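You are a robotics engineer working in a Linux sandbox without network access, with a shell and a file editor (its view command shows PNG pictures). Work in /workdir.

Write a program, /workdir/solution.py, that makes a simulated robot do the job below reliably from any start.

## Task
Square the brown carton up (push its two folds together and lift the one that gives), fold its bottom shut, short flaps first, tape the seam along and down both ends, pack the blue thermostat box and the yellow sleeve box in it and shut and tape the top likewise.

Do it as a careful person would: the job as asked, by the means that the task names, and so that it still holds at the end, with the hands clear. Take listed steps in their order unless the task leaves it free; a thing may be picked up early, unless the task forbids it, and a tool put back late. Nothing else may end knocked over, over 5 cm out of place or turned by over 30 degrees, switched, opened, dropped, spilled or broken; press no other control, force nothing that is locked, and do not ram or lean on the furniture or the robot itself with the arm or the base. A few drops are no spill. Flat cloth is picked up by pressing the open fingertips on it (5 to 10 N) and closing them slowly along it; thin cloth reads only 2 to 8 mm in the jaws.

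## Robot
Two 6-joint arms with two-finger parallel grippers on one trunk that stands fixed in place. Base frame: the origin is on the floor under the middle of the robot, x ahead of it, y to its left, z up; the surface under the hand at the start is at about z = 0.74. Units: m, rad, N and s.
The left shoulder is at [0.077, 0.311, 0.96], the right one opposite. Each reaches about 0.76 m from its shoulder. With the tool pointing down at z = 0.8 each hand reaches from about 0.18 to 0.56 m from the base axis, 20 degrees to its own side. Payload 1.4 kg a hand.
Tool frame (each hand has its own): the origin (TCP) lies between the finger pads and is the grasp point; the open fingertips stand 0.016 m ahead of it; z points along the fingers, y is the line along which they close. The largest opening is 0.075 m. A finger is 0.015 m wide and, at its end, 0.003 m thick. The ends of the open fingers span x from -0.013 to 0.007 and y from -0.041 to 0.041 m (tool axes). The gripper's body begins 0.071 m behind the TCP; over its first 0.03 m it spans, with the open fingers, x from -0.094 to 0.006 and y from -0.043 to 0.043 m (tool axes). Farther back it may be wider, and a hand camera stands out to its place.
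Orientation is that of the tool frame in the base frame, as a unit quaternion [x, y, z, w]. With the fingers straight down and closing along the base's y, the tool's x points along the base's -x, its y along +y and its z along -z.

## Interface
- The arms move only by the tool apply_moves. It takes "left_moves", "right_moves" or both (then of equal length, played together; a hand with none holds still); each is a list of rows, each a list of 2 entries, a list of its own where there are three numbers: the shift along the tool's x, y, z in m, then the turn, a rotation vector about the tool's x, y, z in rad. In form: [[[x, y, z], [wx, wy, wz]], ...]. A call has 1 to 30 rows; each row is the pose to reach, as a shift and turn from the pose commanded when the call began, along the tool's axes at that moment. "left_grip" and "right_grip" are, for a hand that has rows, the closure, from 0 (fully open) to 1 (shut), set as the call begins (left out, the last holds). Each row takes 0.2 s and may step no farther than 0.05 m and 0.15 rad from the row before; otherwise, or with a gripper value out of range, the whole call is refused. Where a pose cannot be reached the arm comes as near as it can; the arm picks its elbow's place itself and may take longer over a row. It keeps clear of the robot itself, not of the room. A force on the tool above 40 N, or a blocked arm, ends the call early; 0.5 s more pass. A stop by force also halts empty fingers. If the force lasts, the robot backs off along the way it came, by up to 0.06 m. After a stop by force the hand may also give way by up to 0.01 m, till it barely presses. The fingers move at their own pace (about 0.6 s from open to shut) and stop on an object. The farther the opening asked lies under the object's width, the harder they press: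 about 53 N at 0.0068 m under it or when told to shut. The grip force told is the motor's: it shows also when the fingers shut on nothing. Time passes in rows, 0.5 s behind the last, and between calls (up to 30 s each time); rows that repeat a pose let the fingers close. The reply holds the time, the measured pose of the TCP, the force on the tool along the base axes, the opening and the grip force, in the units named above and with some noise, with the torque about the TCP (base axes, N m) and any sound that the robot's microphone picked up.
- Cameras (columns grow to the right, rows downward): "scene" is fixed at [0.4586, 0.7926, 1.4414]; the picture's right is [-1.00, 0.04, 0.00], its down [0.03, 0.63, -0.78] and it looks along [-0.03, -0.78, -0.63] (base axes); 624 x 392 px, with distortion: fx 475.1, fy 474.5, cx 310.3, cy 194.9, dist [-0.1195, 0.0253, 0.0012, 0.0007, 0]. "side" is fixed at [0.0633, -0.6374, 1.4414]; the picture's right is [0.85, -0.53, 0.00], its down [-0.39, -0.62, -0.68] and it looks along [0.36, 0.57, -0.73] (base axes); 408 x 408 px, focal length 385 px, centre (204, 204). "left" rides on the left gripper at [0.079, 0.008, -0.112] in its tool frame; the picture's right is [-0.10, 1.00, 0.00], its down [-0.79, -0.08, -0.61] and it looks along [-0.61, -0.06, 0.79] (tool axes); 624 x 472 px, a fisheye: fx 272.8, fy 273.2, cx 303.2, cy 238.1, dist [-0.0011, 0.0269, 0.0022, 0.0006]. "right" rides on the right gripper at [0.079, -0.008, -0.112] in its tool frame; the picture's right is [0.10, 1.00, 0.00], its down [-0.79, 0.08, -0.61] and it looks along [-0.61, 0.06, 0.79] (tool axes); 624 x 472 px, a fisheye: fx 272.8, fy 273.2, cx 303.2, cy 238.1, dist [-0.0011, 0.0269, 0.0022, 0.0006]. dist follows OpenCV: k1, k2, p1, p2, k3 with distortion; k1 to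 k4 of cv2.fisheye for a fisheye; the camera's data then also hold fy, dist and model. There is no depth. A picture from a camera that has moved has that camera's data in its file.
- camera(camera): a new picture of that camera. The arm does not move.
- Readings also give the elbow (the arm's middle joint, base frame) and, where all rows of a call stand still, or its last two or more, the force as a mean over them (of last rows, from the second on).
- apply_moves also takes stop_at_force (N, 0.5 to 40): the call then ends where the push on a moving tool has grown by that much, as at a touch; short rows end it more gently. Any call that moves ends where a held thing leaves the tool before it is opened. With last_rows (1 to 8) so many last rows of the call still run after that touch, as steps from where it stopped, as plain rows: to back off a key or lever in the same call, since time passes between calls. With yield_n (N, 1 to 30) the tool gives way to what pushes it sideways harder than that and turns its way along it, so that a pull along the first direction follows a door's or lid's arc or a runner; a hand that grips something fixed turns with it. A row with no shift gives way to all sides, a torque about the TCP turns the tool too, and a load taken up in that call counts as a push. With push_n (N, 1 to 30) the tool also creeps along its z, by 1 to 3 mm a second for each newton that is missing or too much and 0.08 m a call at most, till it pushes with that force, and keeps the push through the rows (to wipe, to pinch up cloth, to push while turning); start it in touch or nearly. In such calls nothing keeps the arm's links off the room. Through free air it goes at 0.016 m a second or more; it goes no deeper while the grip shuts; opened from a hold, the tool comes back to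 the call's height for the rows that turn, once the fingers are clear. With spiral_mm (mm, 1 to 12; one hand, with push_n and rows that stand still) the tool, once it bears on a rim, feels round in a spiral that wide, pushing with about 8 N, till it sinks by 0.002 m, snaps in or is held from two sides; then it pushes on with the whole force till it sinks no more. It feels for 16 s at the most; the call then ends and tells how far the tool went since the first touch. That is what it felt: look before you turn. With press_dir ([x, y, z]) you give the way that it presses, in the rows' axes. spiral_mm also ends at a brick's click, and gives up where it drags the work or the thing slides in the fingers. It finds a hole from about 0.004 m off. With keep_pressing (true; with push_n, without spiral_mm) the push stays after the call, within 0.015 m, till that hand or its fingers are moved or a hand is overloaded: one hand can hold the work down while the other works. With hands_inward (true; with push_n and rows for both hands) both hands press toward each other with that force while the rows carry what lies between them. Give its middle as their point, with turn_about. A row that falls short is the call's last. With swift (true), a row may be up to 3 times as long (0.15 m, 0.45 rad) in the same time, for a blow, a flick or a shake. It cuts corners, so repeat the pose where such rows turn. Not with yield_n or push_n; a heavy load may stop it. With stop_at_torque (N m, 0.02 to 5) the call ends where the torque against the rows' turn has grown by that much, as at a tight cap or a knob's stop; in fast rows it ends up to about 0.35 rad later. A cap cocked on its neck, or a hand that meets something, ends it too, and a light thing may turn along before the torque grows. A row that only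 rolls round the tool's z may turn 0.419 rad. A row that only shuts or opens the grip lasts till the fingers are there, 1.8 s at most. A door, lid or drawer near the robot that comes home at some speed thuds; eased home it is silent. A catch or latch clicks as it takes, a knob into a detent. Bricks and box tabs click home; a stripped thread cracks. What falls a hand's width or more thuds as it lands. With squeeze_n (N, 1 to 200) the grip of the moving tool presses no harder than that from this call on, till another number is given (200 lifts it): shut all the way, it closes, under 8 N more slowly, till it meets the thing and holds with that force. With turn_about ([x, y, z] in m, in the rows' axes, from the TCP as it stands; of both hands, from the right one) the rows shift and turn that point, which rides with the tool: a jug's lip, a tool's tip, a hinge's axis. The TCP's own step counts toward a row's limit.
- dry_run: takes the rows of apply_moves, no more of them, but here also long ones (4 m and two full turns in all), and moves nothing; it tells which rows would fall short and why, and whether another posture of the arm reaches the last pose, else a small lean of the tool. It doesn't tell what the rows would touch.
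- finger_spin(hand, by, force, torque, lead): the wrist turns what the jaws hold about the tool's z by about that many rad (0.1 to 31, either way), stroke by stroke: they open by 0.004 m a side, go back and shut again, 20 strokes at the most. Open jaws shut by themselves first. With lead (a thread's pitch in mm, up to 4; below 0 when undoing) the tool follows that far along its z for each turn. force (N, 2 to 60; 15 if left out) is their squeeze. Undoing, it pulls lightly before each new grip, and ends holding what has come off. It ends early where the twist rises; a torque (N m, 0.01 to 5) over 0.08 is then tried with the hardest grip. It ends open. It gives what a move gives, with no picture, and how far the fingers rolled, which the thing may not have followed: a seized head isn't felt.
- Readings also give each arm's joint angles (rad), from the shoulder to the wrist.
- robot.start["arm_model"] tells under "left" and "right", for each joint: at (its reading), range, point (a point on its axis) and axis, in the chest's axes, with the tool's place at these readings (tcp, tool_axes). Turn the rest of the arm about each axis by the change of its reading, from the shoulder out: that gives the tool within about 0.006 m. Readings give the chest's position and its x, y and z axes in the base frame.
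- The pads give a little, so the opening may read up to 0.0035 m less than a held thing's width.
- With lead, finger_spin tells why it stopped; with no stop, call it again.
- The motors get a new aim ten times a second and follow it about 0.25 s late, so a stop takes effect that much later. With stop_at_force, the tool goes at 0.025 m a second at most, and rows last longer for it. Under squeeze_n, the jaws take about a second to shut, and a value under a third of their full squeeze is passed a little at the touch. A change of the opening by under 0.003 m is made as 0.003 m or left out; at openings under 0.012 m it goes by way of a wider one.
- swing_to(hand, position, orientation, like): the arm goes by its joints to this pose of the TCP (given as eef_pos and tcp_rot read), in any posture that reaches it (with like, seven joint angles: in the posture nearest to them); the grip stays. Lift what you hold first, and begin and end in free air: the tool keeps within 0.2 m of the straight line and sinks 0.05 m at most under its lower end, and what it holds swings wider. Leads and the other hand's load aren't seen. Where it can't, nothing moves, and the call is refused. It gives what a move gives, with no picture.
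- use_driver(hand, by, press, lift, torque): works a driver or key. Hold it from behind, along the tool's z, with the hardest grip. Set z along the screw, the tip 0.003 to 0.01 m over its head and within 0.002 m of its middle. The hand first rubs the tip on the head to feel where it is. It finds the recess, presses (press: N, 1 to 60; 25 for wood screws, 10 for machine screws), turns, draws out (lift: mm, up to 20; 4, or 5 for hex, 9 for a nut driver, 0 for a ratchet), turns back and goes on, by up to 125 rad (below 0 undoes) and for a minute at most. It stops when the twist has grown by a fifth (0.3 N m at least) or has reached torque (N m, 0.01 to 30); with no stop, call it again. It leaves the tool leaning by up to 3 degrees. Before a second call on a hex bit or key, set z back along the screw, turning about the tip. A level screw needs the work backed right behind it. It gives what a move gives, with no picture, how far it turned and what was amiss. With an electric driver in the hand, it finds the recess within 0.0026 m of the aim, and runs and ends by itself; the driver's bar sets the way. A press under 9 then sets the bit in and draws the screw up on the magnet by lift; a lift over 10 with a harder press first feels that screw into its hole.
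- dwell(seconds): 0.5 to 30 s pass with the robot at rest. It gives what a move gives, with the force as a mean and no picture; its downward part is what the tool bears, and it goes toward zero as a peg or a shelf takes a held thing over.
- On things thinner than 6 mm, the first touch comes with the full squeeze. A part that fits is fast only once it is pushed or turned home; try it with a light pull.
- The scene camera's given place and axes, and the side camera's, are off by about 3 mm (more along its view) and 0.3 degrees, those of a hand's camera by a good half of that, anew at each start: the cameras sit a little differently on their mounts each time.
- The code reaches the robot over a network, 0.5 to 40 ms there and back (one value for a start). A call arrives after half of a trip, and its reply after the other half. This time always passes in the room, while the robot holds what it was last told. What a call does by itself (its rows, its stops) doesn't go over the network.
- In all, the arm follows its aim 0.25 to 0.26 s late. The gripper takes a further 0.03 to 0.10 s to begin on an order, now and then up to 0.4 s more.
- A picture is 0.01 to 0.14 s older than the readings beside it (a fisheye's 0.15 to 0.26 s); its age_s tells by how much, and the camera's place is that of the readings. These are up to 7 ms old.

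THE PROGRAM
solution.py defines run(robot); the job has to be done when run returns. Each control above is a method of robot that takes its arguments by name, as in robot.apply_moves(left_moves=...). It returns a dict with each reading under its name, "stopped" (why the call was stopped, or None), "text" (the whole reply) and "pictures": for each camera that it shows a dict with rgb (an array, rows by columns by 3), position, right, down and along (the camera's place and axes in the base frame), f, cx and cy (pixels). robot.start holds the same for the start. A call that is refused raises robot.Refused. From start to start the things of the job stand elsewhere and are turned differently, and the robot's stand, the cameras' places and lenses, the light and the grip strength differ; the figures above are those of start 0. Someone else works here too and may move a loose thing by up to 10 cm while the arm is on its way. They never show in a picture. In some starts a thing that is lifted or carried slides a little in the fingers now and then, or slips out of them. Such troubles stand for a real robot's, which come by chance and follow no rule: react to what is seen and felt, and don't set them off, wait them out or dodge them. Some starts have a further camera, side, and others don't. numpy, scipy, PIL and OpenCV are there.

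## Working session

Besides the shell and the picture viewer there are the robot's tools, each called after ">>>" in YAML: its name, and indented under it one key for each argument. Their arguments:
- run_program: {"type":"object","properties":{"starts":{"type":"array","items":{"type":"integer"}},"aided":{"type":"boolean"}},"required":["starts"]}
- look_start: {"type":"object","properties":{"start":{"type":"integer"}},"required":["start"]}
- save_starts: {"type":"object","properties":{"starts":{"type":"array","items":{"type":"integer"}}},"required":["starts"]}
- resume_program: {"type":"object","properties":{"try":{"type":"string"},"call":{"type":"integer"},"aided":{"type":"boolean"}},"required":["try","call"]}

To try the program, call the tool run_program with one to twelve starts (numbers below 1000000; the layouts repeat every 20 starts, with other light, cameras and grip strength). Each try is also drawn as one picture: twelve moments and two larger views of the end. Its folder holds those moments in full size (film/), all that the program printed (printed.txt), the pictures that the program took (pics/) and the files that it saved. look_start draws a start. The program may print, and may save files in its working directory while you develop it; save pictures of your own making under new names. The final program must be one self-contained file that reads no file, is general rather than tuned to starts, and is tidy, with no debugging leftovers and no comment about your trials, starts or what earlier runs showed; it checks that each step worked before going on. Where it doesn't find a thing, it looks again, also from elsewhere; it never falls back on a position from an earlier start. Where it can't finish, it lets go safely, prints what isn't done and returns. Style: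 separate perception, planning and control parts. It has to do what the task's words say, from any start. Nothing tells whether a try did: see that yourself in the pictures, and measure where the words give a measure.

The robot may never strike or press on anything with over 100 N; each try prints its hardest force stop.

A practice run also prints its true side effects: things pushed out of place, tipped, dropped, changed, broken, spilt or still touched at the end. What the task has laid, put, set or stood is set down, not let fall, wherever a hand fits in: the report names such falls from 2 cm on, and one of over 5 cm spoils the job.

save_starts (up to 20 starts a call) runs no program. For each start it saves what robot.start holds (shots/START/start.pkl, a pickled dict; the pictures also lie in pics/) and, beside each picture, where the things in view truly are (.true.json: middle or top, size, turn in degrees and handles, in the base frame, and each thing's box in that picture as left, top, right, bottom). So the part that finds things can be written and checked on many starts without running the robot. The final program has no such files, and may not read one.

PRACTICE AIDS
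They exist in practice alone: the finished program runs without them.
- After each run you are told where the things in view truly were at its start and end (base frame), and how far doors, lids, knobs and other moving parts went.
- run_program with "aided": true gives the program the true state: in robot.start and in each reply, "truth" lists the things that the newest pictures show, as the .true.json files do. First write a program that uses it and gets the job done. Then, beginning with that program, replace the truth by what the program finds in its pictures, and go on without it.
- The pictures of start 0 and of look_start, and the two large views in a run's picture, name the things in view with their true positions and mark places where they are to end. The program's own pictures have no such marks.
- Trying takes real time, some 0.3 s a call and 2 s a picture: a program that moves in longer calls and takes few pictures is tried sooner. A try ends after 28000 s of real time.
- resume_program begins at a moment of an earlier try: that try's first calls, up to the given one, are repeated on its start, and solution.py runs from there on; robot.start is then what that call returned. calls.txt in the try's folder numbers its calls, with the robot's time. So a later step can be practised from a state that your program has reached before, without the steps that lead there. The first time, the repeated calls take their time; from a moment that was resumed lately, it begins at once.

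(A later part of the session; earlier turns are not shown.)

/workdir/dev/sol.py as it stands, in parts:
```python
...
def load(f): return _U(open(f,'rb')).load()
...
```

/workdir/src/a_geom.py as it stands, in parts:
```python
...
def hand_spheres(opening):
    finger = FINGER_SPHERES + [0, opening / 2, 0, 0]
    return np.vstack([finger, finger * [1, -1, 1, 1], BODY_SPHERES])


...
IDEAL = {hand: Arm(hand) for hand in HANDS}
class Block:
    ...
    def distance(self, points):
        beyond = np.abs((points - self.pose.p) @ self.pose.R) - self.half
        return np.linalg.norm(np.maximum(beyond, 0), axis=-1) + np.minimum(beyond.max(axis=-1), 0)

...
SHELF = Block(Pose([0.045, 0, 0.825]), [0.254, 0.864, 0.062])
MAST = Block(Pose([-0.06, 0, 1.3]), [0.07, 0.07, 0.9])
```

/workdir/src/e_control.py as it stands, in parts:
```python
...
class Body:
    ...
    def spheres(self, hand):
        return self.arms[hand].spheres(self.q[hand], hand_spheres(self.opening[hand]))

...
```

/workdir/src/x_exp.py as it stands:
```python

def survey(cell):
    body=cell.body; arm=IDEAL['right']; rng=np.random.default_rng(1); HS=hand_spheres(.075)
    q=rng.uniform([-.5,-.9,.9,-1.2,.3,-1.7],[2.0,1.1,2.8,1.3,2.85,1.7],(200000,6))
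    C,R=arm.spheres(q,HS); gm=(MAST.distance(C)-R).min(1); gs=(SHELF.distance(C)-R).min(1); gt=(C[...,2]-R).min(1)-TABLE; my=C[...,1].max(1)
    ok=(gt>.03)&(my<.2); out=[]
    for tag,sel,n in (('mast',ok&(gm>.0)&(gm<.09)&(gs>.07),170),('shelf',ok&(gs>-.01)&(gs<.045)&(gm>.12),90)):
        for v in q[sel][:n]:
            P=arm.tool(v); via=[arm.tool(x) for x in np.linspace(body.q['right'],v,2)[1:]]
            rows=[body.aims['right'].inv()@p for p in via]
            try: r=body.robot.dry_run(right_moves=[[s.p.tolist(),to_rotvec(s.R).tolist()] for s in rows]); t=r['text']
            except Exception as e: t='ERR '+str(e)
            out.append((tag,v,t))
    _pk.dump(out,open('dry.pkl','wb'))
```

```bash
cd /workdir && rm src/x_exp.py; dev/sp <<'E'
import re,collections
D=pickle.load(open('/workdir/runs/059_start19/dry.pkl','rb'))
print(collections.Counter((g,re.sub(r'[-\d.]+','#',t)[:150]) for g,v,t in D).most_common(12))
HS=hand_spheres(.075)
for tag,B in (('mast',MAST),('shelf',SHELF)):
    rows=[]
    for g,v,t in D:
        if g!=tag: continue
        C,R=IDEAL['right'].spheres(v,HS); d=B.distance(C)-R; i=d.argmin(); bad="body" in t
        if bad or 'short' not in t: rows.append((round(d.min(),3),int(bad),i,*np.round(C[i],2)))
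    rows.sort()
    good=[r for r in rows if not r[1]]; bad=[r for r in rows if r[1]]
    print(tag,len(good),len(bad)); print(' good lowest',good[:14]); print(' bad highest',bad[-14:])
E
```

```text
[(('mast', 'every row is in reach'), 119), (('shelf', 'every row is in reach'), 62), (('mast', 'right hand would fall short: row # (row #: joint # at its end (# is at the shoulder); short by # m and # rad; another posture of the arm reaches the l'), 40), (('shelf', "right hand would fall short: row # (row #: the arm would meet the robot's body; short by # m and # rad; no clear posture reaches the last pose from he"), 21), (('mast', "right hand would fall short: row # (row #: the arm would meet the robot's body; short by # m and # rad; no clear posture reaches the last pose from he"), 5), (('mast', 'right hand would fall short: row # (row #: joint # at its end (# is at the shoulder); short by # m and # rad; no clear posture reaches the last pose f'), 4), (('shelf', 'right hand would fall short: row # (row #: joint # at its end (# is at the shoulder); short by # m and # rad; another posture of the arm reaches the l'), 4), (('shelf', "right hand would fall short: row # (row #: the arm would meet the robot's body; short by # m and # rad; another posture of the arm reaches the last po"), 3), (('mast', "right hand would fall short: row # (row #: the arm can't take that pose from this posture; short by # m and # rad; another posture of the arm reaches "), 1), (('mast', "right hand would fall short: row # (row #: the arm would meet the robot's body; short by # m and # rad; another posture of the arm reaches the last po"), 1)]
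mast 119 6
 good lowest [(0.001, 0, 24, -0.01, 0.05, 1.01), (0.001, 0, 44, -0.02, 0.06, 1.38), (0.003, 0, 22, -0.02, 0.05, 1.07), (0.003, 0, 25, -0.08, -0.05, 1.35), (0.003, 0, 44, -0.04, -0.06, 1.19), (0.005, 0, 18, -0.04, -0.05, 1.37), (0.006, 0, 24, -0.03, 0.06, 1.22), (0.007, 0, 24, -0.05, -0.06, 1.18), (0.007, 0, 24, -0.03, -0.06, 1.17), (0.012, 0, 20, 0.0, 0.04, 1.04), (0.012, 0, 24, 0.0, -0.0, 1.22), (0.013, 0, 14, 0.02, 0.05, 1.29), (0.013, 0, 44, -0.01, -0.06, 1.27), (0.014, 0, 16, 0.03, -0.04, 1.27)]
 bad highest [(0.001, 1, 25, -0.02, -0.01, 1.33), (0.007, 1, 22, -0.0, 0.02, 1.52), (0.019, 1, 24, 0.01, 0.0, 1.56), (0.034, 1, 22, 0.02, 0.06, 1.49), (0.038, 1, 24, 0.02, 0.07, 1.5), (0.039, 1, 31, -0.03, -0.09, 0.98)]
shelf 62 24
 good lowest [(-0.009, 0, 26, 0.17, -0.29, 0.85), (-0.008, 0, 44, 0.19, -0.03, 0.85), (-0.005, 0, 25, 0.17, 0.06, 0.83), (-0.002, 0, 18, 0.17, -0.28, 0.86), (-0.002, 0, 25, 0.18, -0.25, 0.82), (-0.0, 0, 33, 0.19, -0.26, 0.86), (0.002, 0, 44, 0.18, -0.4, 0.88), (0.006, 0, 18, 0.16, -0.05, 0.87), (0.006, 0, 20, 0.19, -0.44, 0.84), (0.007, 0, 25, 0.18, -0.1, 0.87), (0.007, 0, 44, 0.2, -0.16, 0.83), (0.009, 0, 18, 0.17, -0.14, 0.87), (0.009, 0, 31, 0.18, -0.45, 0.87), (0.01, 0, 31, 0.13, -0.2, 0.88)]
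 bad highest [(0.003, 1, 25, 0.11, -0.22, 0.87), (0.003, 1, 25, 0.11, -0.18, 0.87), (0.003, 1, 25, 0.18, -0.21, 0.86), (0.004, 1, 31, 0.19, -0.25, 0.86), (0.005, 1, 18, 0.11, -0.34, 0.87), (0.006, 1, 18, 0.12, -0.24, 0.87), (0.008, 1, 25, 0.11, -0.26, 0.87), (0.01, 1, 18, 0.13, -0.29, 0.87), (0.018, 1, 18, 0.17, -0.32, 0.88), (0.019, 1, 18, 0.09, -0.23, 0.88), (0.029, 1, 24, 0.18, -0.2, 0.9), (0.035, 1, 24, 0.12, -0.32, 0.91), (0.037, 1, 18, 0.11, -0.3, 0.9), (0.038, 1, 22, 0.21, -0.23, 0.9)]
```

```bash
cd /workdir && ls && wc -l src/*.py
```

```text
dev
pics
runs
shots
solution.py
src
start0
v
   291 src/a_geom.py
   183 src/b_things.py
   367 src/c_see.py
   137 src/d_plan.py
   139 src/e_control.py
   127 src/f_cell.py
   215 src/g_steps.py
   312 src/h_carton.py
   162 src/i_flaps.py
   232 src/j_tape.py
    11 src/y_run.py
    87 src/z_dev.py
  2263 total
```

```bash
cd /workdir && cat src/a_geom.py src/b_things.py
```

```text
"""Erects a carton, packs two boxes in it and tapes it shut, with two arms.

The parts are geometry, perception, planning, control and the steps of the job.
Places are in the base frame, in metres and newtons. Angles that are written out are degrees.
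"""
from itertools import product

import cv2
import numpy as np
from scipy.spatial.transform import Rotation

# ---------------------------------------------------------------------------------------------
# Geometry
# ---------------------------------------------------------------------------------------------

DEG = np.pi / 180
TABLE = 0.74
X, Y, Z = np.eye(3)
DOWN = np.diag([-1.0, 1.0, -1.0])
HANDS = ("left", "right")
SIDE = {"left": 1.0, "right": -1.0}
OTHER = {"left": "right", "right": "left"}


class Trouble(Exception):
    """A step did not work."""


def unit(v):
    v = np.asarray(v, float)
    return v / (np.linalg.norm(v, axis=-1, keepdims=True) + 1e-12)


def about(axis, angle):
    """Rotations about a coordinate axis (0, 1 or 2), for an angle or an array of them in rad."""
    i, j = (axis + 1) % 3, (axis + 2) % 3
    R = np.zeros(np.shape(angle) + (3, 3))
    R[..., axis, axis] = 1
    R[..., i, i] = R[..., j, j] = np.cos(angle)
    R[..., j, i] = np.sin(angle)
    R[..., i, j] = -R[..., j, i]
    return R


def rx(degrees):
    return about(0, degrees * DEG)


def ry(degrees):
    return about(1, degrees * DEG)


def rz(degrees):
    return about(2, degrees * DEG)


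def sin(degrees):
    return np.sin(degrees * DEG)


def cos(degrees):
    return np.cos(degrees * DEG)


def wrap(degrees, period=360):
    return (degrees + period / 2) % period - period / 2


def from_rotvec(w):
    return Rotation.from_rotvec(w).as_matrix()


def to_rotvec(R):
    return Rotation.from_matrix(R).as_rotvec()


def frame(z, x):
    """The rotation with this z axis whose x axis is nearest to the one given."""
    z = unit(z)
    x = unit(np.asarray(x, float) - z * (z @ x))
    return np.column_stack([x, np.cross(z, x), z])


def heading(azimuth, dip=0.0):
    return np.array([cos(azimuth) * cos(dip), sin(azimuth) * cos(dip), -sin(dip)])


class Pose:
    """A place and an orientation; pose @ other composes poses or carries points."""

    def __init__(self, p=(0, 0, 0), R=np.eye(3)):
        self.p, self.R = np.array(p, float), np.array(R, float)

    def __matmul__(self, other):
        if isinstance(other, Pose):
            return Pose(self.p + self.R @ other.p, self.R @ other.R)
        return self.p + np.asarray(other, float) @ self.R.T

    def inv(self):
        return Pose(-self.R.T @ self.p, self.R.T)

    def shifted(self, d):
        return Pose(self.p + d, self.R)

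    def raised(self, dz):
        return self.shifted(Z * dz)

    def backed(self, distance):
        return self.shifted(-self.R[:, 2] * distance)

    def toward(self, other, share):
        turn = to_rotvec(self.R.T @ other.R)
        return Pose(self.p + share * (other.p - self.p), self.R @ from_rotvec(share * turn))

    def apart(self, other):
        """Distance and angle in degrees between two poses."""
        turn = np.linalg.norm(to_rotvec(self.R.T @ other.R))
        return np.linalg.norm(self.p - other.p), turn / DEG

    @property
    def yaw(self):
        return np.arctan2(self.R[1, 0], self.R[0, 0]) / DEG


def on_table(x, y, yaw, z=0.0):
    return Pose([x, y, TABLE + z], rz(yaw))


# An arm has six joints, counted without the fixed third reading.

JOINT_LOW = np.array([-2.583, -1.535, 0.49, -1.535, 0.035, -2.059])
JOINT_HIGH = np.array([3.019, 2.059, 3.054, 1.535, 3.106, 2.059])
UPPER_ARM = np.array([0, 0, 0.264])
FOREARM = np.array([0.245, 0, 0.06])
WRIST = np.array([0, 0, -0.074])
HAND = np.array([0.044, 0, 0.1663])
FINGERTIP = np.array([0, 0, 0.016])
OPEN = 0.075
MOTOR_STIFFNESS = np.array([120, 120, 120, 13, 13, 10])
LINK_GIVE = np.array([0, 0.05, 0.06, 0.35, 0.5, 0]) * DEG
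# How far an arm may truly be from its readings: joint angles, base, camera place, camera axes.
ARM_DOUBTS = np.array([0.5, 0.7, 0.6, 4, 1.6, 4] + [0.003] * 3 + [0.0017] * 3 + [0.2] * 3)


def row_of_spheres(a, b, count, radius):
    return [(*p, radius) for p in np.linspace(a, b, count)]


# The arm's bulk, as spheres (x, y, z, radius) in the frames of its links.
LINK_SPHERES = (
    np.array(row_of_spheres((0, 0, 0.05), UPPER_ARM, 5, 0.042)),
    np.array(row_of_spheres((0, 0.018, 0), (0.06, 0.018, 0.06), 2, 0.04)
             + row_of_spheres((0, -0.018, 0), (0.06, -0.018, 0.06), 2, 0.04)
             + row_of_spheres((0.1, 0, 0.06), FOREARM, 5, 0.034)),
    np.array(row_of_spheres((0, 0, 0), WRIST, 3, 0.037) + [(0.05, 0, -0.074, 0.03)]))
BODY_SPHERES = np.array(
    [(x, y, -0.088, 0.021) for x in (-0.074, -0.044, -0.014) for y in (-0.024, 0.024)]
    + row_of_spheres((-0.044, 0, -0.12), (-0.044, 0, -0.175), 3, 0.033)
    + row_of_spheres((0.005, 0, -0.143), (0.055, 0, -0.132), 3, 0.009)
    + [(0.086, 0, -0.128, 0.021)])
FINGER_SPHERES = np.array([
    (0, 0.002, 0.009, 0.007), (-0.008, 0.006, -0.008, 0.011), (-0.008, 0.011, -0.03, 0.014),
    (-0.032, 0.011, -0.032, 0.013), (-0.011, 0.015, -0.055, 0.017),
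    (-0.044, 0.015, -0.053, 0.017), (-0.078, 0.015, -0.056, 0.017)])


def hand_spheres(opening):
    finger = FINGER_SPHERES + [0, opening / 2, 0, 0]
    return np.vstack([finger, finger * [1, -1, 1, 1], BODY_SPHERES])


def nudged(pose, change):
    """A pose shifted (m) and turned (degrees) along its own axes."""
    return pose @ Pose(change[:3], from_rotvec(change[3:] * DEG))


def joint_margin(q):
    return np.minimum(q - JOINT_LOW, JOINT_HIGH - q).min(axis=-1)


class Arm:
    """An arm's kinematics in terms of its readings. Without errors (see ARM_DOUBTS) it is the
    ideal arm that the robot itself reckons with; with them, the arm as it truly stands."""

    def __init__(self, hand, errors=None):
        self.hand, self.sign = hand, -SIDE[hand]
        self.base = np.array([0.06, 0.3 * SIDE[hand], 0.96])
        self.offsets, self.give, self.mount_error = np.zeros(6), np.zeros(6), np.zeros(6)
        if errors is not None:
            # The readings' place is true at the arm's home, whatever the joints' errors are.
            home = Pose([0.35, 0.3 * SIDE[hand], 0.95], DOWN)
            q = self.joints(home)
            self.offsets, self.give, self.mount_error = errors[:6] * DEG, LINK_GIVE, errors[9:]
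            self.base = self.base + home.p - self.tool(q).p + errors[6:9]

    def links(self, q):
        """Origins and rotations of upper arm, forearm, wrist and tool, for arrays of angles."""
        q, s = np.asarray(q, float) + self.offsets, self.sign
        waist = about(2, s * q[..., 0])
        upper = waist @ about(1, q[..., 1])
        fore = upper @ about(1, q[..., 2] - np.pi / 2)
        wrist = fore @ about(1, q[..., 3] - np.pi / 2)
        tool = wrist @ about(0, -s * (q[..., 4] - np.pi / 2)) @ about(2, -s * q[..., 5]) @ DOWN
        shoulder = self.base + 0.02 * waist[..., 0]
        elbow = shoulder + upper @ UPPER_ARM
        bend = elbow + fore @ FOREARM
        return (shoulder, upper), (elbow, fore), (bend, wrist), (
            bend + wrist @ WRIST + tool @ HAND, tool)

    def torques(self, q, loads):
        """Joint torques with which the hand exerts these (force, point) loads."""
        (shoulder, upper), (elbow, _), (bend, wrist), (_, tool) = self.links(q)
        s, centre = self.sign, bend + wrist @ WRIST
        points = np.array([self.base, shoulder, elbow, bend, centre, centre])
        axes = np.array([s * Z, *[upper[:, 1]] * 3, -s * wrist[:, 0], s * tool[:, 2]])
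        return sum((np.cross(at - points, force) * axes).sum(axis=1) for force, at in loads)

    def sag(self, q):
        """How far the links give under the arm's own weight."""
        if not self.give.any():
            return 0
        tcp, tool = self.links(q)[3]
        torques = self.torques(q, [(-7 * Z, tcp + tool @ [-0.04, 0, -0.095])])
        return self.give * torques * [0, 3.9, 1.7, 1.5, 1, 0]

    def tool(self, q):
        return Pose(*self.links(q + self.sag(q))[3])

    def camera(self, q, mount):
        return nudged(self.tool(q) @ mount, self.mount_error)

    def joints(self, pose):
        """Elbow-up readings for a tool pose; beyond reach the arm is stretched toward it."""
        centre = pose.p - pose.R @ HAND - self.base
        waist = np.arctan2(centre[1], centre[0])
        M = about(2, -waist) @ pose.R @ DOWN
        pitch = np.arctan2(M[0, 2], M[2, 2])
        sway, roll = -np.arcsin(np.clip(M[1, 2], -1, 1)), np.arctan2(M[1, 0], M[1, 1])
        out = np.hypot(centre[0], centre[1]) - 0.02 - WRIST[2] * np.sin(pitch)
        up = centre[2] - WRIST[2] * np.cos(pitch)
        a, b = UPPER_ARM[2], np.linalg.norm(FOREARM)
        bend = np.arccos(np.clip((out * out + up * up - a * a - b * b) / (2 * a * b), -1, 1))
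        shoulder = np.arctan2(out, up) - np.arctan2(b * np.sin(bend), a + b * np.cos(bend))
        elbow, s = bend + np.arctan2(FOREARM[2], FOREARM[0]), self.sign
        q = np.array([s * waist, shoulder, elbow, pitch - shoulder - elbow + np.pi,
                      np.pi / 2 - s * sway, -s * roll]) - self.offsets
        return q - self.sag(q)

    def margin(self, q):
        """How far the joints are from their limits, in rad."""
        return np.minimum(joint_margin(q), joint_margin(q + self.offsets))

    def spheres(self, q, tool_spheres):
        """Centres (..., n, 3) and radii (n) of the arm with the given spheres on its tool."""
        groups = LINK_SPHERES + (tool_spheres,)
        centres = [origin[..., None, :] + group[:, :3] @ np.swapaxes(R, -1, -2)
                   for (origin, R), group in zip(self.links(q), groups)]
        return np.concatenate(centres, axis=-2), np.concatenate([g[:, 3] for g in groups])


IDEAL = {hand: Arm(hand) for hand in HANDS}


class Block:
    """A box with its pose at the middle."""

    def __init__(self, pose, size):
        self.pose, self.half = pose, np.array(size, float) / 2

    def distance(self, points):
        beyond = np.abs((points - self.pose.p) @ self.pose.R) - self.half
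        return np.linalg.norm(np.maximum(beyond, 0), axis=-1) + np.minimum(beyond.max(axis=-1), 0)

    def corners(self):
        signs = [(x, y, z) for x in (-1, 1) for y in (-1, 1) for z in (-1, 1)]
        return self.pose @ (self.half * signs)

    def grown(self, border):
        return Block(self.pose, 2 * (self.half + border))

    def spheres(self):
        """Spheres (x, y, z, radius) that roughly fill it."""
        radius = np.clip(self.half.min(), 0.01, 0.02)
        reaches = np.maximum(self.half - 0.8 * radius, 0)
        grid = product(*[np.linspace(-r, r, int(np.ceil(1.2 * r / radius - 0.3)) + 1) * (r > radius / 4)
                         for r in reaches])
        return np.array([(*(self.pose @ point), radius) for point in grid])


SHELF = Block(Pose([0.045, 0, 0.825]), [0.254, 0.864, 0.062])
MAST = Block(Pose([-0.06, 0, 1.3]), [0.07, 0.07, 0.9])


# ---------------------------------------------------------------------------------------------
# The things of the job, as sets of blocks with a few named measures
# ---------------------------------------------------------------------------------------------

class Thing:
    """Something on the table or, with the tool's pose as its origin, in a hand.

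    Its measures are attributes; but() gives a changed copy. blocks() are the parts that have its
    colour, solids() all that an arm could run into.
    """

    origin = Pose(Z * TABLE)
    x = y = z = yaw = pitch = roll = 0.0

    def __init__(self, **measures):
        self.__dict__.update(measures)

    def but(self, **measures):
        return type(self)(**{**self.__dict__, **measures})

    @property
    def base(self):
        turn = rz(self.yaw) @ ry(self.pitch) @ rx(self.roll)
        return self.origin @ Pose([self.x, self.y, self.z], turn)

    def at(self, pose):
        """A copy with its base at this pose."""
        local = self.origin.inv() @ pose
        angles = Rotation.from_matrix(local.R).as_euler("ZYX", degrees=True)
        return self.but(**dict(zip(("x", "y", "z", "yaw", "pitch", "roll"), [*local.p, *angles])))

    def moved_from(self, other):
        """How far it lies from another estimate; a degree counts as 2 mm."""
        distance, angle = self.base.apart(other.base)
        return distance + 0.002 * angle

    def solids(self):
        return self.blocks()

    def probes(self):
        """Points in its base frame, and whether they show its colour (1) or not (-1)."""
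        blocks = self.blocks()
        areas = np.array([np.sort(block.half)[1:].prod() for block in blocks])
        rng = np.random.default_rng(0)
        points = [block.pose @ (block.half * 0.95 * np.sin(rng.uniform(-1.6, 1.6, (count, 3))))
                  for block, count in zip(blocks, np.ceil(70 * areas / areas.sum()).astype(int))]
        points = self.base.inv() @ np.vstack(points)
        return points, np.ones(len(points))


BOX_SIZE = np.array([0.135, 0.054, 0.04])


class Box(Thing):
    """One of the boxes to pack, with x along it."""

    def blocks(self):
        return [Block(self.base @ Pose(Z * BOX_SIZE[2] / 2), BOX_SIZE)]


HANDLE, HANDLE_SIZE = np.array([-0.0888, -0.017, 0.029]), np.array([0.13, 0.0215, 0.032])
ROLL = np.array([0.0353, 0.0093, 0.029])
ROLLER = np.array([0.1415, -0.05, 0.029])
HUB_RADIUS = 0.0365


class Gun(Thing):
    """The tape gun, on its side, with x from the handle to the nose. It is known by its red."""

    name, colour = "tape gun", "red"

    def blocks(self):
        base, across = self.base, 2 * HUB_RADIUS * 0.987
        hub = [Block(base @ Pose(ROLL + Z * 0.023, rz(turn)), [across, across * 0.199, 0.001])
               for turn in np.arange(0, 180, 22.5)]
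        return hub + [Block(base @ Pose(HANDLE), HANDLE_SIZE - 0.004 * (1 - axis)) for axis in (X, Y, Z)]

    def solids(self):
        base = self.base
        roll = [Block(base @ Pose(ROLL, rz(turn)), [0.107, 0.044, 0.058]) for turn in (0, 45, 90, 135)]
        return roll + [Block(base @ Pose(HANDLE), HANDLE_SIZE),
                       Block(base @ Pose([0.113, -0.037, 0.029]), [0.081, 0.05, 0.058])]


class Leaflet(Thing):
    """The instruction board, leaning back from its foot. It is known by its brown drawings."""

    name, colour = "leaflet", "card"
    DRAWINGS = ((0.152, 0.195, 0.07, 0.05), (0.05, 0.195, 0.08, 0.03), (-0.15, 0.242, 0.06, 0.025),
                (0.057, 0.087, 0.06, 0.02), (-0.043, 0.075, 0.075, 0.05),
                (-0.145, 0.067, 0.085, 0.062))
    BLANKS = [(0, y, z) for y in np.linspace(-0.19, 0.19, 9) for z in (0.015, 0.14, 0.285)]

    @property
    def board(self):
        return self.base @ Pose(R=ry(28))

    def blocks(self):
        return [Block(self.board @ Pose([0, y, z]), [0.001, width, height])
                for y, z, width, height in self.DRAWINGS]

    def solids(self):
        return [Block(self.board @ Pose([0.01, 0, 0.152]), [0.024, 0.42, 0.304]),
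                Block(self.base @ Pose([0.135, 0, 0.07]), [0.12, 0.42, 0.14])]

    def probes(self):
        points, signs = super().probes()
        blanks = self.base.inv() @ self.board @ self.BLANKS
        return np.vstack([points, blanks]), np.concatenate([signs, -np.ones(len(blanks))])


LENGTH, WIDTH, HEIGHT, FLAP, CARD = 0.21, 0.15, 0.101, 0.075, 0.0036
FLAPS = ("near", "left", "far", "right")


class Carton(Thing):
    """The tube of four walls with its flaps.

    Its own frame has x across, y along the seam and z along the tube, toward the four flaps that
    are being worked on. These are named as seen from the robot and bent inward by so many degrees;
    'under' is the bend of the four at the other end. 'wall' is 90 when it is square. It lies with
    its z toward the robot, or stands.
    """

    lying, wall, under, sway = False, 90.0, 0.0, 0.0
    near = left = far = right = 0.0
    name, colour = "carton", "card"

    @property
    def pose(self):
        if self.lying:
            return self.base @ Pose(Z * (CARD + WIDTH * sin(self.wall) / 2), ry(-90))
        below = FLAP if self.under < 45 else CARD / 2
        return self.base @ Pose(Z * below, ry(self.sway)) @ Pose(Z * HEIGHT / 2)

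    @property
    def rim(self):
        """The frame at the middle of the long flaps' hinges."""
        return self.pose @ Pose(Z * HEIGHT / 2)

    def walls(self):
        """For each wall its length and its frame: x outward, y along it."""
        h, s = WIDTH * sin(self.wall) / 2, WIDTH * cos(self.wall) / 2
        walls = {"near": (LENGTH, (-h, s), 180), "far": (LENGTH, (h, -s), 0),
                 "left": (WIDTH, (0, LENGTH / 2), self.wall),
                 "right": (WIDTH, (0, -LENGTH / 2), self.wall + 180)}
        pose = self.pose
        return {name: (length, pose @ Pose([*at, 0], rz(turn)) @ Pose(X * CARD / 2))
                for name, (length, at, turn) in walls.items()}

    def hinge(self, name):
        """The frame on a flap's hinge: x outward, z along the unbent flap."""
        length, wall = self.walls()[name]
        return wall @ Pose(Z * (HEIGHT / 2 - CARD * (length == WIDTH)))

    def flap(self, name, bend):
        """The same frame, turned with the flap."""
        return self.hinge(name) @ Pose(R=ry(-bend))

    def sheared(self, wall, fixed):
        """A copy with another wall angle, in which the named wall has stayed in its place."""
        other = self.but(wall=wall)
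        shift = self.walls()[fixed][1].p - other.walls()[fixed][1].p
        return other.but(x=self.x + shift[0], y=self.y + shift[1])

    def blocks(self):
        blocks = []
        for name, (length, wall) in self.walls().items():
            half = HEIGHT / 2 - CARD * (length == WIDTH)
            blocks.append(Block(wall, [CARD, length, 2 * half]))
            for end, bend in ((np.eye(3), getattr(self, name)), (rx(180), self.under)):
                hinge = wall @ Pose(end[:, 2] * half, end @ ry(-bend))
                blocks.append(Block(hinge @ Pose(Z * FLAP / 2), [CARD, length - 0.005, FLAP]))
        return blocks

    def hull(self):
        """One block round it."""
        pose = self.pose
        corners = pose.inv() @ np.vstack([block.corners() for block in self.blocks()])
        low, high = corners.min(axis=0), corners.max(axis=0)
        return Block(pose @ Pose((low + high) / 2), high - low)
```

```bash
cd /workdir && cat src/d_plan.py src/e_control.py
```

```text
# ---------------------------------------------------------------------------------------------
# Planning
# ---------------------------------------------------------------------------------------------

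WANTED_GAP = 0.025


class Room:
    """What one arm has to keep clear of: the table, the robot, blocks and the other arm, which is
    given as its room and its joint angles."""

    def __init__(self, arm, tool_spheres, blocks, other=None):
        self.arm, self.tool_spheres, self.blocks, self.other = arm, tool_spheres, blocks, other

    def gap(self, q, table=TABLE):
        """The least distance to anything, for arrays of joint angles."""
        centres, radii = self.arm.spheres(q, self.tool_spheres)
        gap = centres[..., 2] - table
        for block in self.blocks + [SHELF, MAST]:
            gap = np.minimum(gap, block.distance(centres))
        gap = (gap - radii).min(axis=-1)
        return gap if self.other is None else np.minimum(gap, self.gap_to(q, *self.other))

    def gap_to(self, q, other, other_q):
        """The distance between both arms, as they truly stand with what they hold, or as the robot
        reckons them."""
        gaps, ideal = [], (IDEAL[self.arm.hand], IDEAL[other.arm.hand])
        for arms, count in (((self.arm, other.arm), None), (ideal, len(hand_spheres(0)))):
            a, a_radii = arms[0].spheres(q, self.tool_spheres[:count])
            b, b_radii = arms[1].spheres(other_q, other.tool_spheres[:count])
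            squares = ((a ** 2).sum(axis=-1)[..., None] + (b ** 2).sum(axis=-1)[..., None, :]
                       - 2 * a @ np.swapaxes(b, -1, -2))
            apart = np.sqrt(np.maximum(squares, 0)) - a_radii[:, None] - b_radii
            gaps.append(apart.min(axis=(-1, -2)))
        return np.minimum(*gaps)


def ease(rooms, ways):
    """How easily the arms take their poses, stage by stage: the least of all gaps (the fingers may
    touch the table) and joint margins, of which 0.1 rad counts as 0.01 m."""
    q = {hand: np.array([rooms[hand].arm.joints(pose) for pose in way]) for hand, way in ways.items()}
    worst = min(min(0.1 * rooms[hand].arm.margin(q[hand]).min(),
                    rooms[hand].gap(q[hand], TABLE - 0.025).min()) for hand in ways)
    if len(ways) == 2:
        worst = min(worst, rooms["left"].gap_to(q["left"], rooms["right"], q["right"]).min())
    return worst


def choose(options, rate, what, enough=0.02, least=0.0):
    """The first option that rates high enough, or else the best."""
    best, best_rating = None, least
    for option in options:
        rating = rate(option)
        if rating > best_rating:
            best, best_rating = option, rating
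        if rating >= enough:
            break
    if best is None:
        raise Trouble(f"the arms have no room to {what}")
    log("choose", what, best if isinstance(best, tuple) and np.isscalar(best[0]) else "", round(best_rating, 3)) #dev
    return best


def sample_routes(knots, count):
    """Evenly spread joint angles (routes, count, 6) along routes (routes, knots, 6)."""
    legs = np.abs(np.diff(knots, axis=1)).max(axis=-1) + 1e-6
    marks = np.cumsum(legs, axis=1) - legs
    along = np.linspace(0, 1, count)[None] * legs.sum(axis=1)[:, None]
    shares = np.clip((along[:, :, None] - marks[:, None]) / legs[:, None], 0, 1)
    return knots[:, :1] + shares @ np.diff(knots, axis=1)


def find_route(room, start, goal):
    """Joint-space knots from start to goal that keep clear, as short as a random search finds."""
    rng = np.random.default_rng(0)
    ends = [(q, room.gap(q) - 0.003) for q in (start, goal)]

    def slack(knots, count):
        q = sample_routes(knots, count)
        needed = WANTED_GAP
        for end, gap in ends:
            needed = np.minimum(needed, gap + 0.03 * np.abs(q - end).max(axis=-1))
        return (room.gap(q) - needed).min(axis=1)

    best = np.array([start, goal])
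    best_slack = slack(best[None], 60)[0]
    for vias, spread in ((1, 0.2), (1, 0.45), (2, 0.3), (2, 0.55), (3, 0.4), (3, 0.7), (3, 0.15)):
        if best_slack >= 0:
            return best
        middle = sample_routes(best[None], vias + 2)[0]
        knots = middle + spread * rng.normal(size=(200, vias + 2, 6)) * [0.7, 0.7, 0.7, 1, 1, 1]
        knots = np.clip(knots, JOINT_LOW + 0.15, JOINT_HIGH - 0.15)
        knots[:, 0], knots[:, -1] = start, goal
        knots = knots[np.argsort(np.linalg.norm(np.diff(knots, axis=1), axis=-1).sum(axis=1))]
        rough = slack(knots, 14)
        for k in np.argsort(-np.minimum(rough, 0), kind="stable")[:25]:
            fine = slack(knots[k:k + 1], 80)[0]
            if fine > best_slack:
                best, best_slack = knots[k], fine
            if best_slack >= 0:
                break
    if best_slack < -0.012:
        raise Trouble(f"there is no clear way for the {room.arm.hand} arm")
    return best


def viewpoints(room, mount, target, near=0.2, far=0.42, steepness=35, gap=0.045):
    """Clear postures in which the hand's camera has the target in view, above its fingers.
    Returns their joint angles and the camera's places."""
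    low, high = [-1.2, -0.6, 0.7, -1.2, 0.35, -1.85], [1.3, 1.5, 2.4, 1.35, 2.8, 1.85]
    q = np.random.default_rng(0).uniform(low, high, (70000, 6))
    tcp, tool = room.arm.links(q)[3]
    places = tcp + tool @ mount.p
    distance = np.linalg.norm(target - places, axis=1)
    sight = np.einsum("nij,ni->nj", tool @ mount.R, unit(target - places))
    good = ((distance > near) & (distance < far) & (sight[:, 2] > 0.8)
            & (places[:, 2] - target[2] > distance * sin(steepness))
            & (np.abs(sight[:, 0]) < 0.4) & (np.abs(sight[:, 1] + 0.3) < 0.17))
    q, places = q[good], places[good]
    clear = (room.gap(q) > gap) & np.isinf(cast(target, places - target, [SHELF]))
    if not clear.any():
        raise Trouble(f"the {room.arm.hand} hand finds no place to look from")
    return q[clear], places[clear]


def spread_out(postures, start, count):
    """Some postures that differ much from each other, each followed by the nearest."""
    chosen = [postures[np.argmin(np.linalg.norm(postures - start, axis=1))]]
    while len(chosen) < count:
        apart = np.linalg.norm(postures[:, None] - chosen, axis=-1).min(axis=1)
        chosen.append(postures[np.argmax(apart)])
    tour = [start]
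    while chosen:
        tour.append(chosen.pop(np.argmin(np.linalg.norm(chosen - tour[-1], axis=1))))
    return tour[1:]


# ---------------------------------------------------------------------------------------------
# Control
# ---------------------------------------------------------------------------------------------

class Stopped(Trouble):
    """A move ended early."""


class Press(Pose):
    """A pose in which the hand exerts a force at a point."""

    def __init__(self, pose, force, point):
        super().__init__(pose.p, pose.R)
        self.loads = [(np.array(force, float), np.array(point, float))]


class Body:
    """Both arms. Poses that go in and out are true ones; 'aims' are what the robot is told, which
    allow for the arms' errors and for how far their soft joints yield to loads."""

    def __init__(self, robot):
        self.robot, self.arms = robot, dict(IDEAL)
        self._read(robot.start)
        self.aims = dict(self.readings)
        self.closure = {hand: 1 - self.opening[hand] / OPEN for hand in HANDS}
        self.carried = {hand: [] for hand in HANDS}
        self.adrift, self.heard = set(), ""

    def _read(self, reply):
        self.readings = {hand: Pose(reply[hand + "_eef_pos"],
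                                    Rotation.from_quat(reply[hand + "_tcp_rot"]).as_matrix())
                         for hand in HANDS}
        self.q = {hand: np.delete(reply[hand + "_joint angles"], 2) for hand in HANDS}
        self.opening = {hand: reply[hand + "_gripper_width"] for hand in HANDS}

    def pose(self, hand):
        return self.arms[hand].tool(self.q[hand])

    def spheres(self, hand):
        return self.arms[hand].spheres(self.q[hand], hand_spheres(self.opening[hand]))

    def aim(self, hand, pose):
        arm = self.arms[hand]
        q = arm.joints(pose)
        if arm.margin(q) < -0.03:
            log("reach", hand, pose.p, q) #dev
            raise Trouble(f"a pose is out of the {hand} arm's reach")
        weights = [(weight * Z, pose @ point) for weight, point in self.carried[hand]]
        q = (q + arm.torques(q, getattr(pose, "loads", [])) * (1 / MOTOR_STIFFNESS + arm.give)
             + arm.torques(q, weights) * (1 / np.array([300, 300, 400, 14.5, 14.5, 9]) + arm.give))
        return IDEAL[hand].tool(np.clip(q, JOINT_LOW + 0.005, JOINT_HIGH - 0.005))

    def move(self, step=0.03, turn=7.0, rest=0, grip=None, options=None, **ways):
        """Moves one hand or both, in step with each other, through the poses given under their
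        names; each row is at most 'step' and 'turn' long. 'rest' rows let the arms settle."""
        ways = {hand: [self.aim(hand, pose) for pose in way] for hand, way in ways.items()}
        rows, last = {hand: [] for hand in ways}, {hand: self.aims[hand] for hand in ways}
        for k in range(max(map(len, ways.values()))):
            goals = {hand: way[min(k, len(way) - 1)] for hand, way in ways.items()}
            lengths = np.array([last[hand].apart(goals[hand]) for hand in ways]) / [step, turn]
            count = int(lengths.max()) + 1
            for hand in ways:
                rows[hand] += [last[hand].toward(goals[hand], (i + 1) / count) for i in range(count)]
            last = goals
        self._play({hand: rows[hand] + [last[hand]] * rest for hand in ways}, grip, options or {})

    def grip(self, hands, closure, squeeze=200, rows=4):
        """Sets the closure, from 0 (open) to 1 (shut), with the hands held still."""
        self._play({hand: [self.aims[hand]] * rows for hand in hands}, closure,
                   {"squeeze_n": squeeze})

    def relax(self, hand):
        """Stops a hand from straining against what it holds."""
        self.move(rest=1, **{hand: [self.pose(hand)]})

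    def _play(self, rows, closure, options):
        for first in range(0, len(next(iter(rows.values()))), 30):
            order = dict(options)
            for hand, poses in rows.items():
                steps = [self.aims[hand].inv() @ pose for pose in poses[first:first + 30]]
                order[hand + "_moves"] = [[s.p.tolist(), to_rotvec(s.R).tolist()] for s in steps]
                if closure is not None:
                    order[hand + "_grip"] = self.closure[hand] = float(closure)
            try:
                reply = self.robot.apply_moves(**order)
            except self.robot.Refused as refusal:
                raise Trouble(f"a move was refused: {refusal}") from refusal
            self._read(reply)
            self.heard += "".join(line for line in reply["text"].splitlines() if "heard" in line)
            self.aims.update({hand: poses[:first + 30][-1] for hand, poses in rows.items()})
            log_move(self, rows, reply) #dev
            if reply["stopped"] or "out of reach" in reply["text"]:
                self.aims.update({hand: self.readings[hand] for hand in rows})
                self.adrift.update(rows)
                raise Stopped(f"a move stopped: {reply['stopped'] or 'out of reach'}")

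    def follow(self, hand, knots, grip=None, rest=3):
        """Runs through a joint-space route in free air."""
        count = int(np.abs(np.diff(knots, axis=0)).max(axis=1).sum() / 0.1) + 2
        way = [self.arms[hand].tool(q) for q in sample_routes(knots[None], count)[0][1:]]
        self.move(step=0.045, turn=8.3, rest=rest, grip=grip, **{hand: way})
        if hand in self.adrift and not self.carried[hand]:
            self.aims[hand] = self.readings[hand]
            self.adrift.discard(hand)


def camera_pose(data):
    return Pose(data["position"], frame(data["along"], data["right"]))


class Eyes:
    """Takes pictures and knows where their cameras are."""

    def __init__(self, robot, body):
        self.robot, self.body = robot, body
        pictures = robot.start["pictures"]
        self.mounts = {hand: body.readings[hand].inv() @ camera_pose(pictures[hand])
                       for hand in HANDS}
        self.fixed = [name for name in pictures if name not in HANDS]

    def take(self, *names):
        return [self.develop(name, self.robot.camera(camera=name)["pictures"][name])
                for name in names]

    def develop(self, name, data):
        body = self.body
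        spheres = [np.concatenate(part)
                   for part in zip(*[body.spheres(hand) for hand in HANDS if hand != name])]
        if name not in HANDS:
            return Picture(name, data, camera_pose(data), (0.003, 0.3), spheres)
        arm, mount = body.arms[name], self.mounts[name]
        q = IDEAL[name].joints(camera_pose(data) @ mount.inv())
        doubt = (0.005, 3.0) if arm is IDEAL[name] else (0.002, 0.4)
        picture = Picture(name, data, arm.camera(q, mount), doubt, spheres)
        picture.hide_gripper(arm.tool(q), body.opening[name])
        picture.joints, picture.mount = q, mount
        return picture
```

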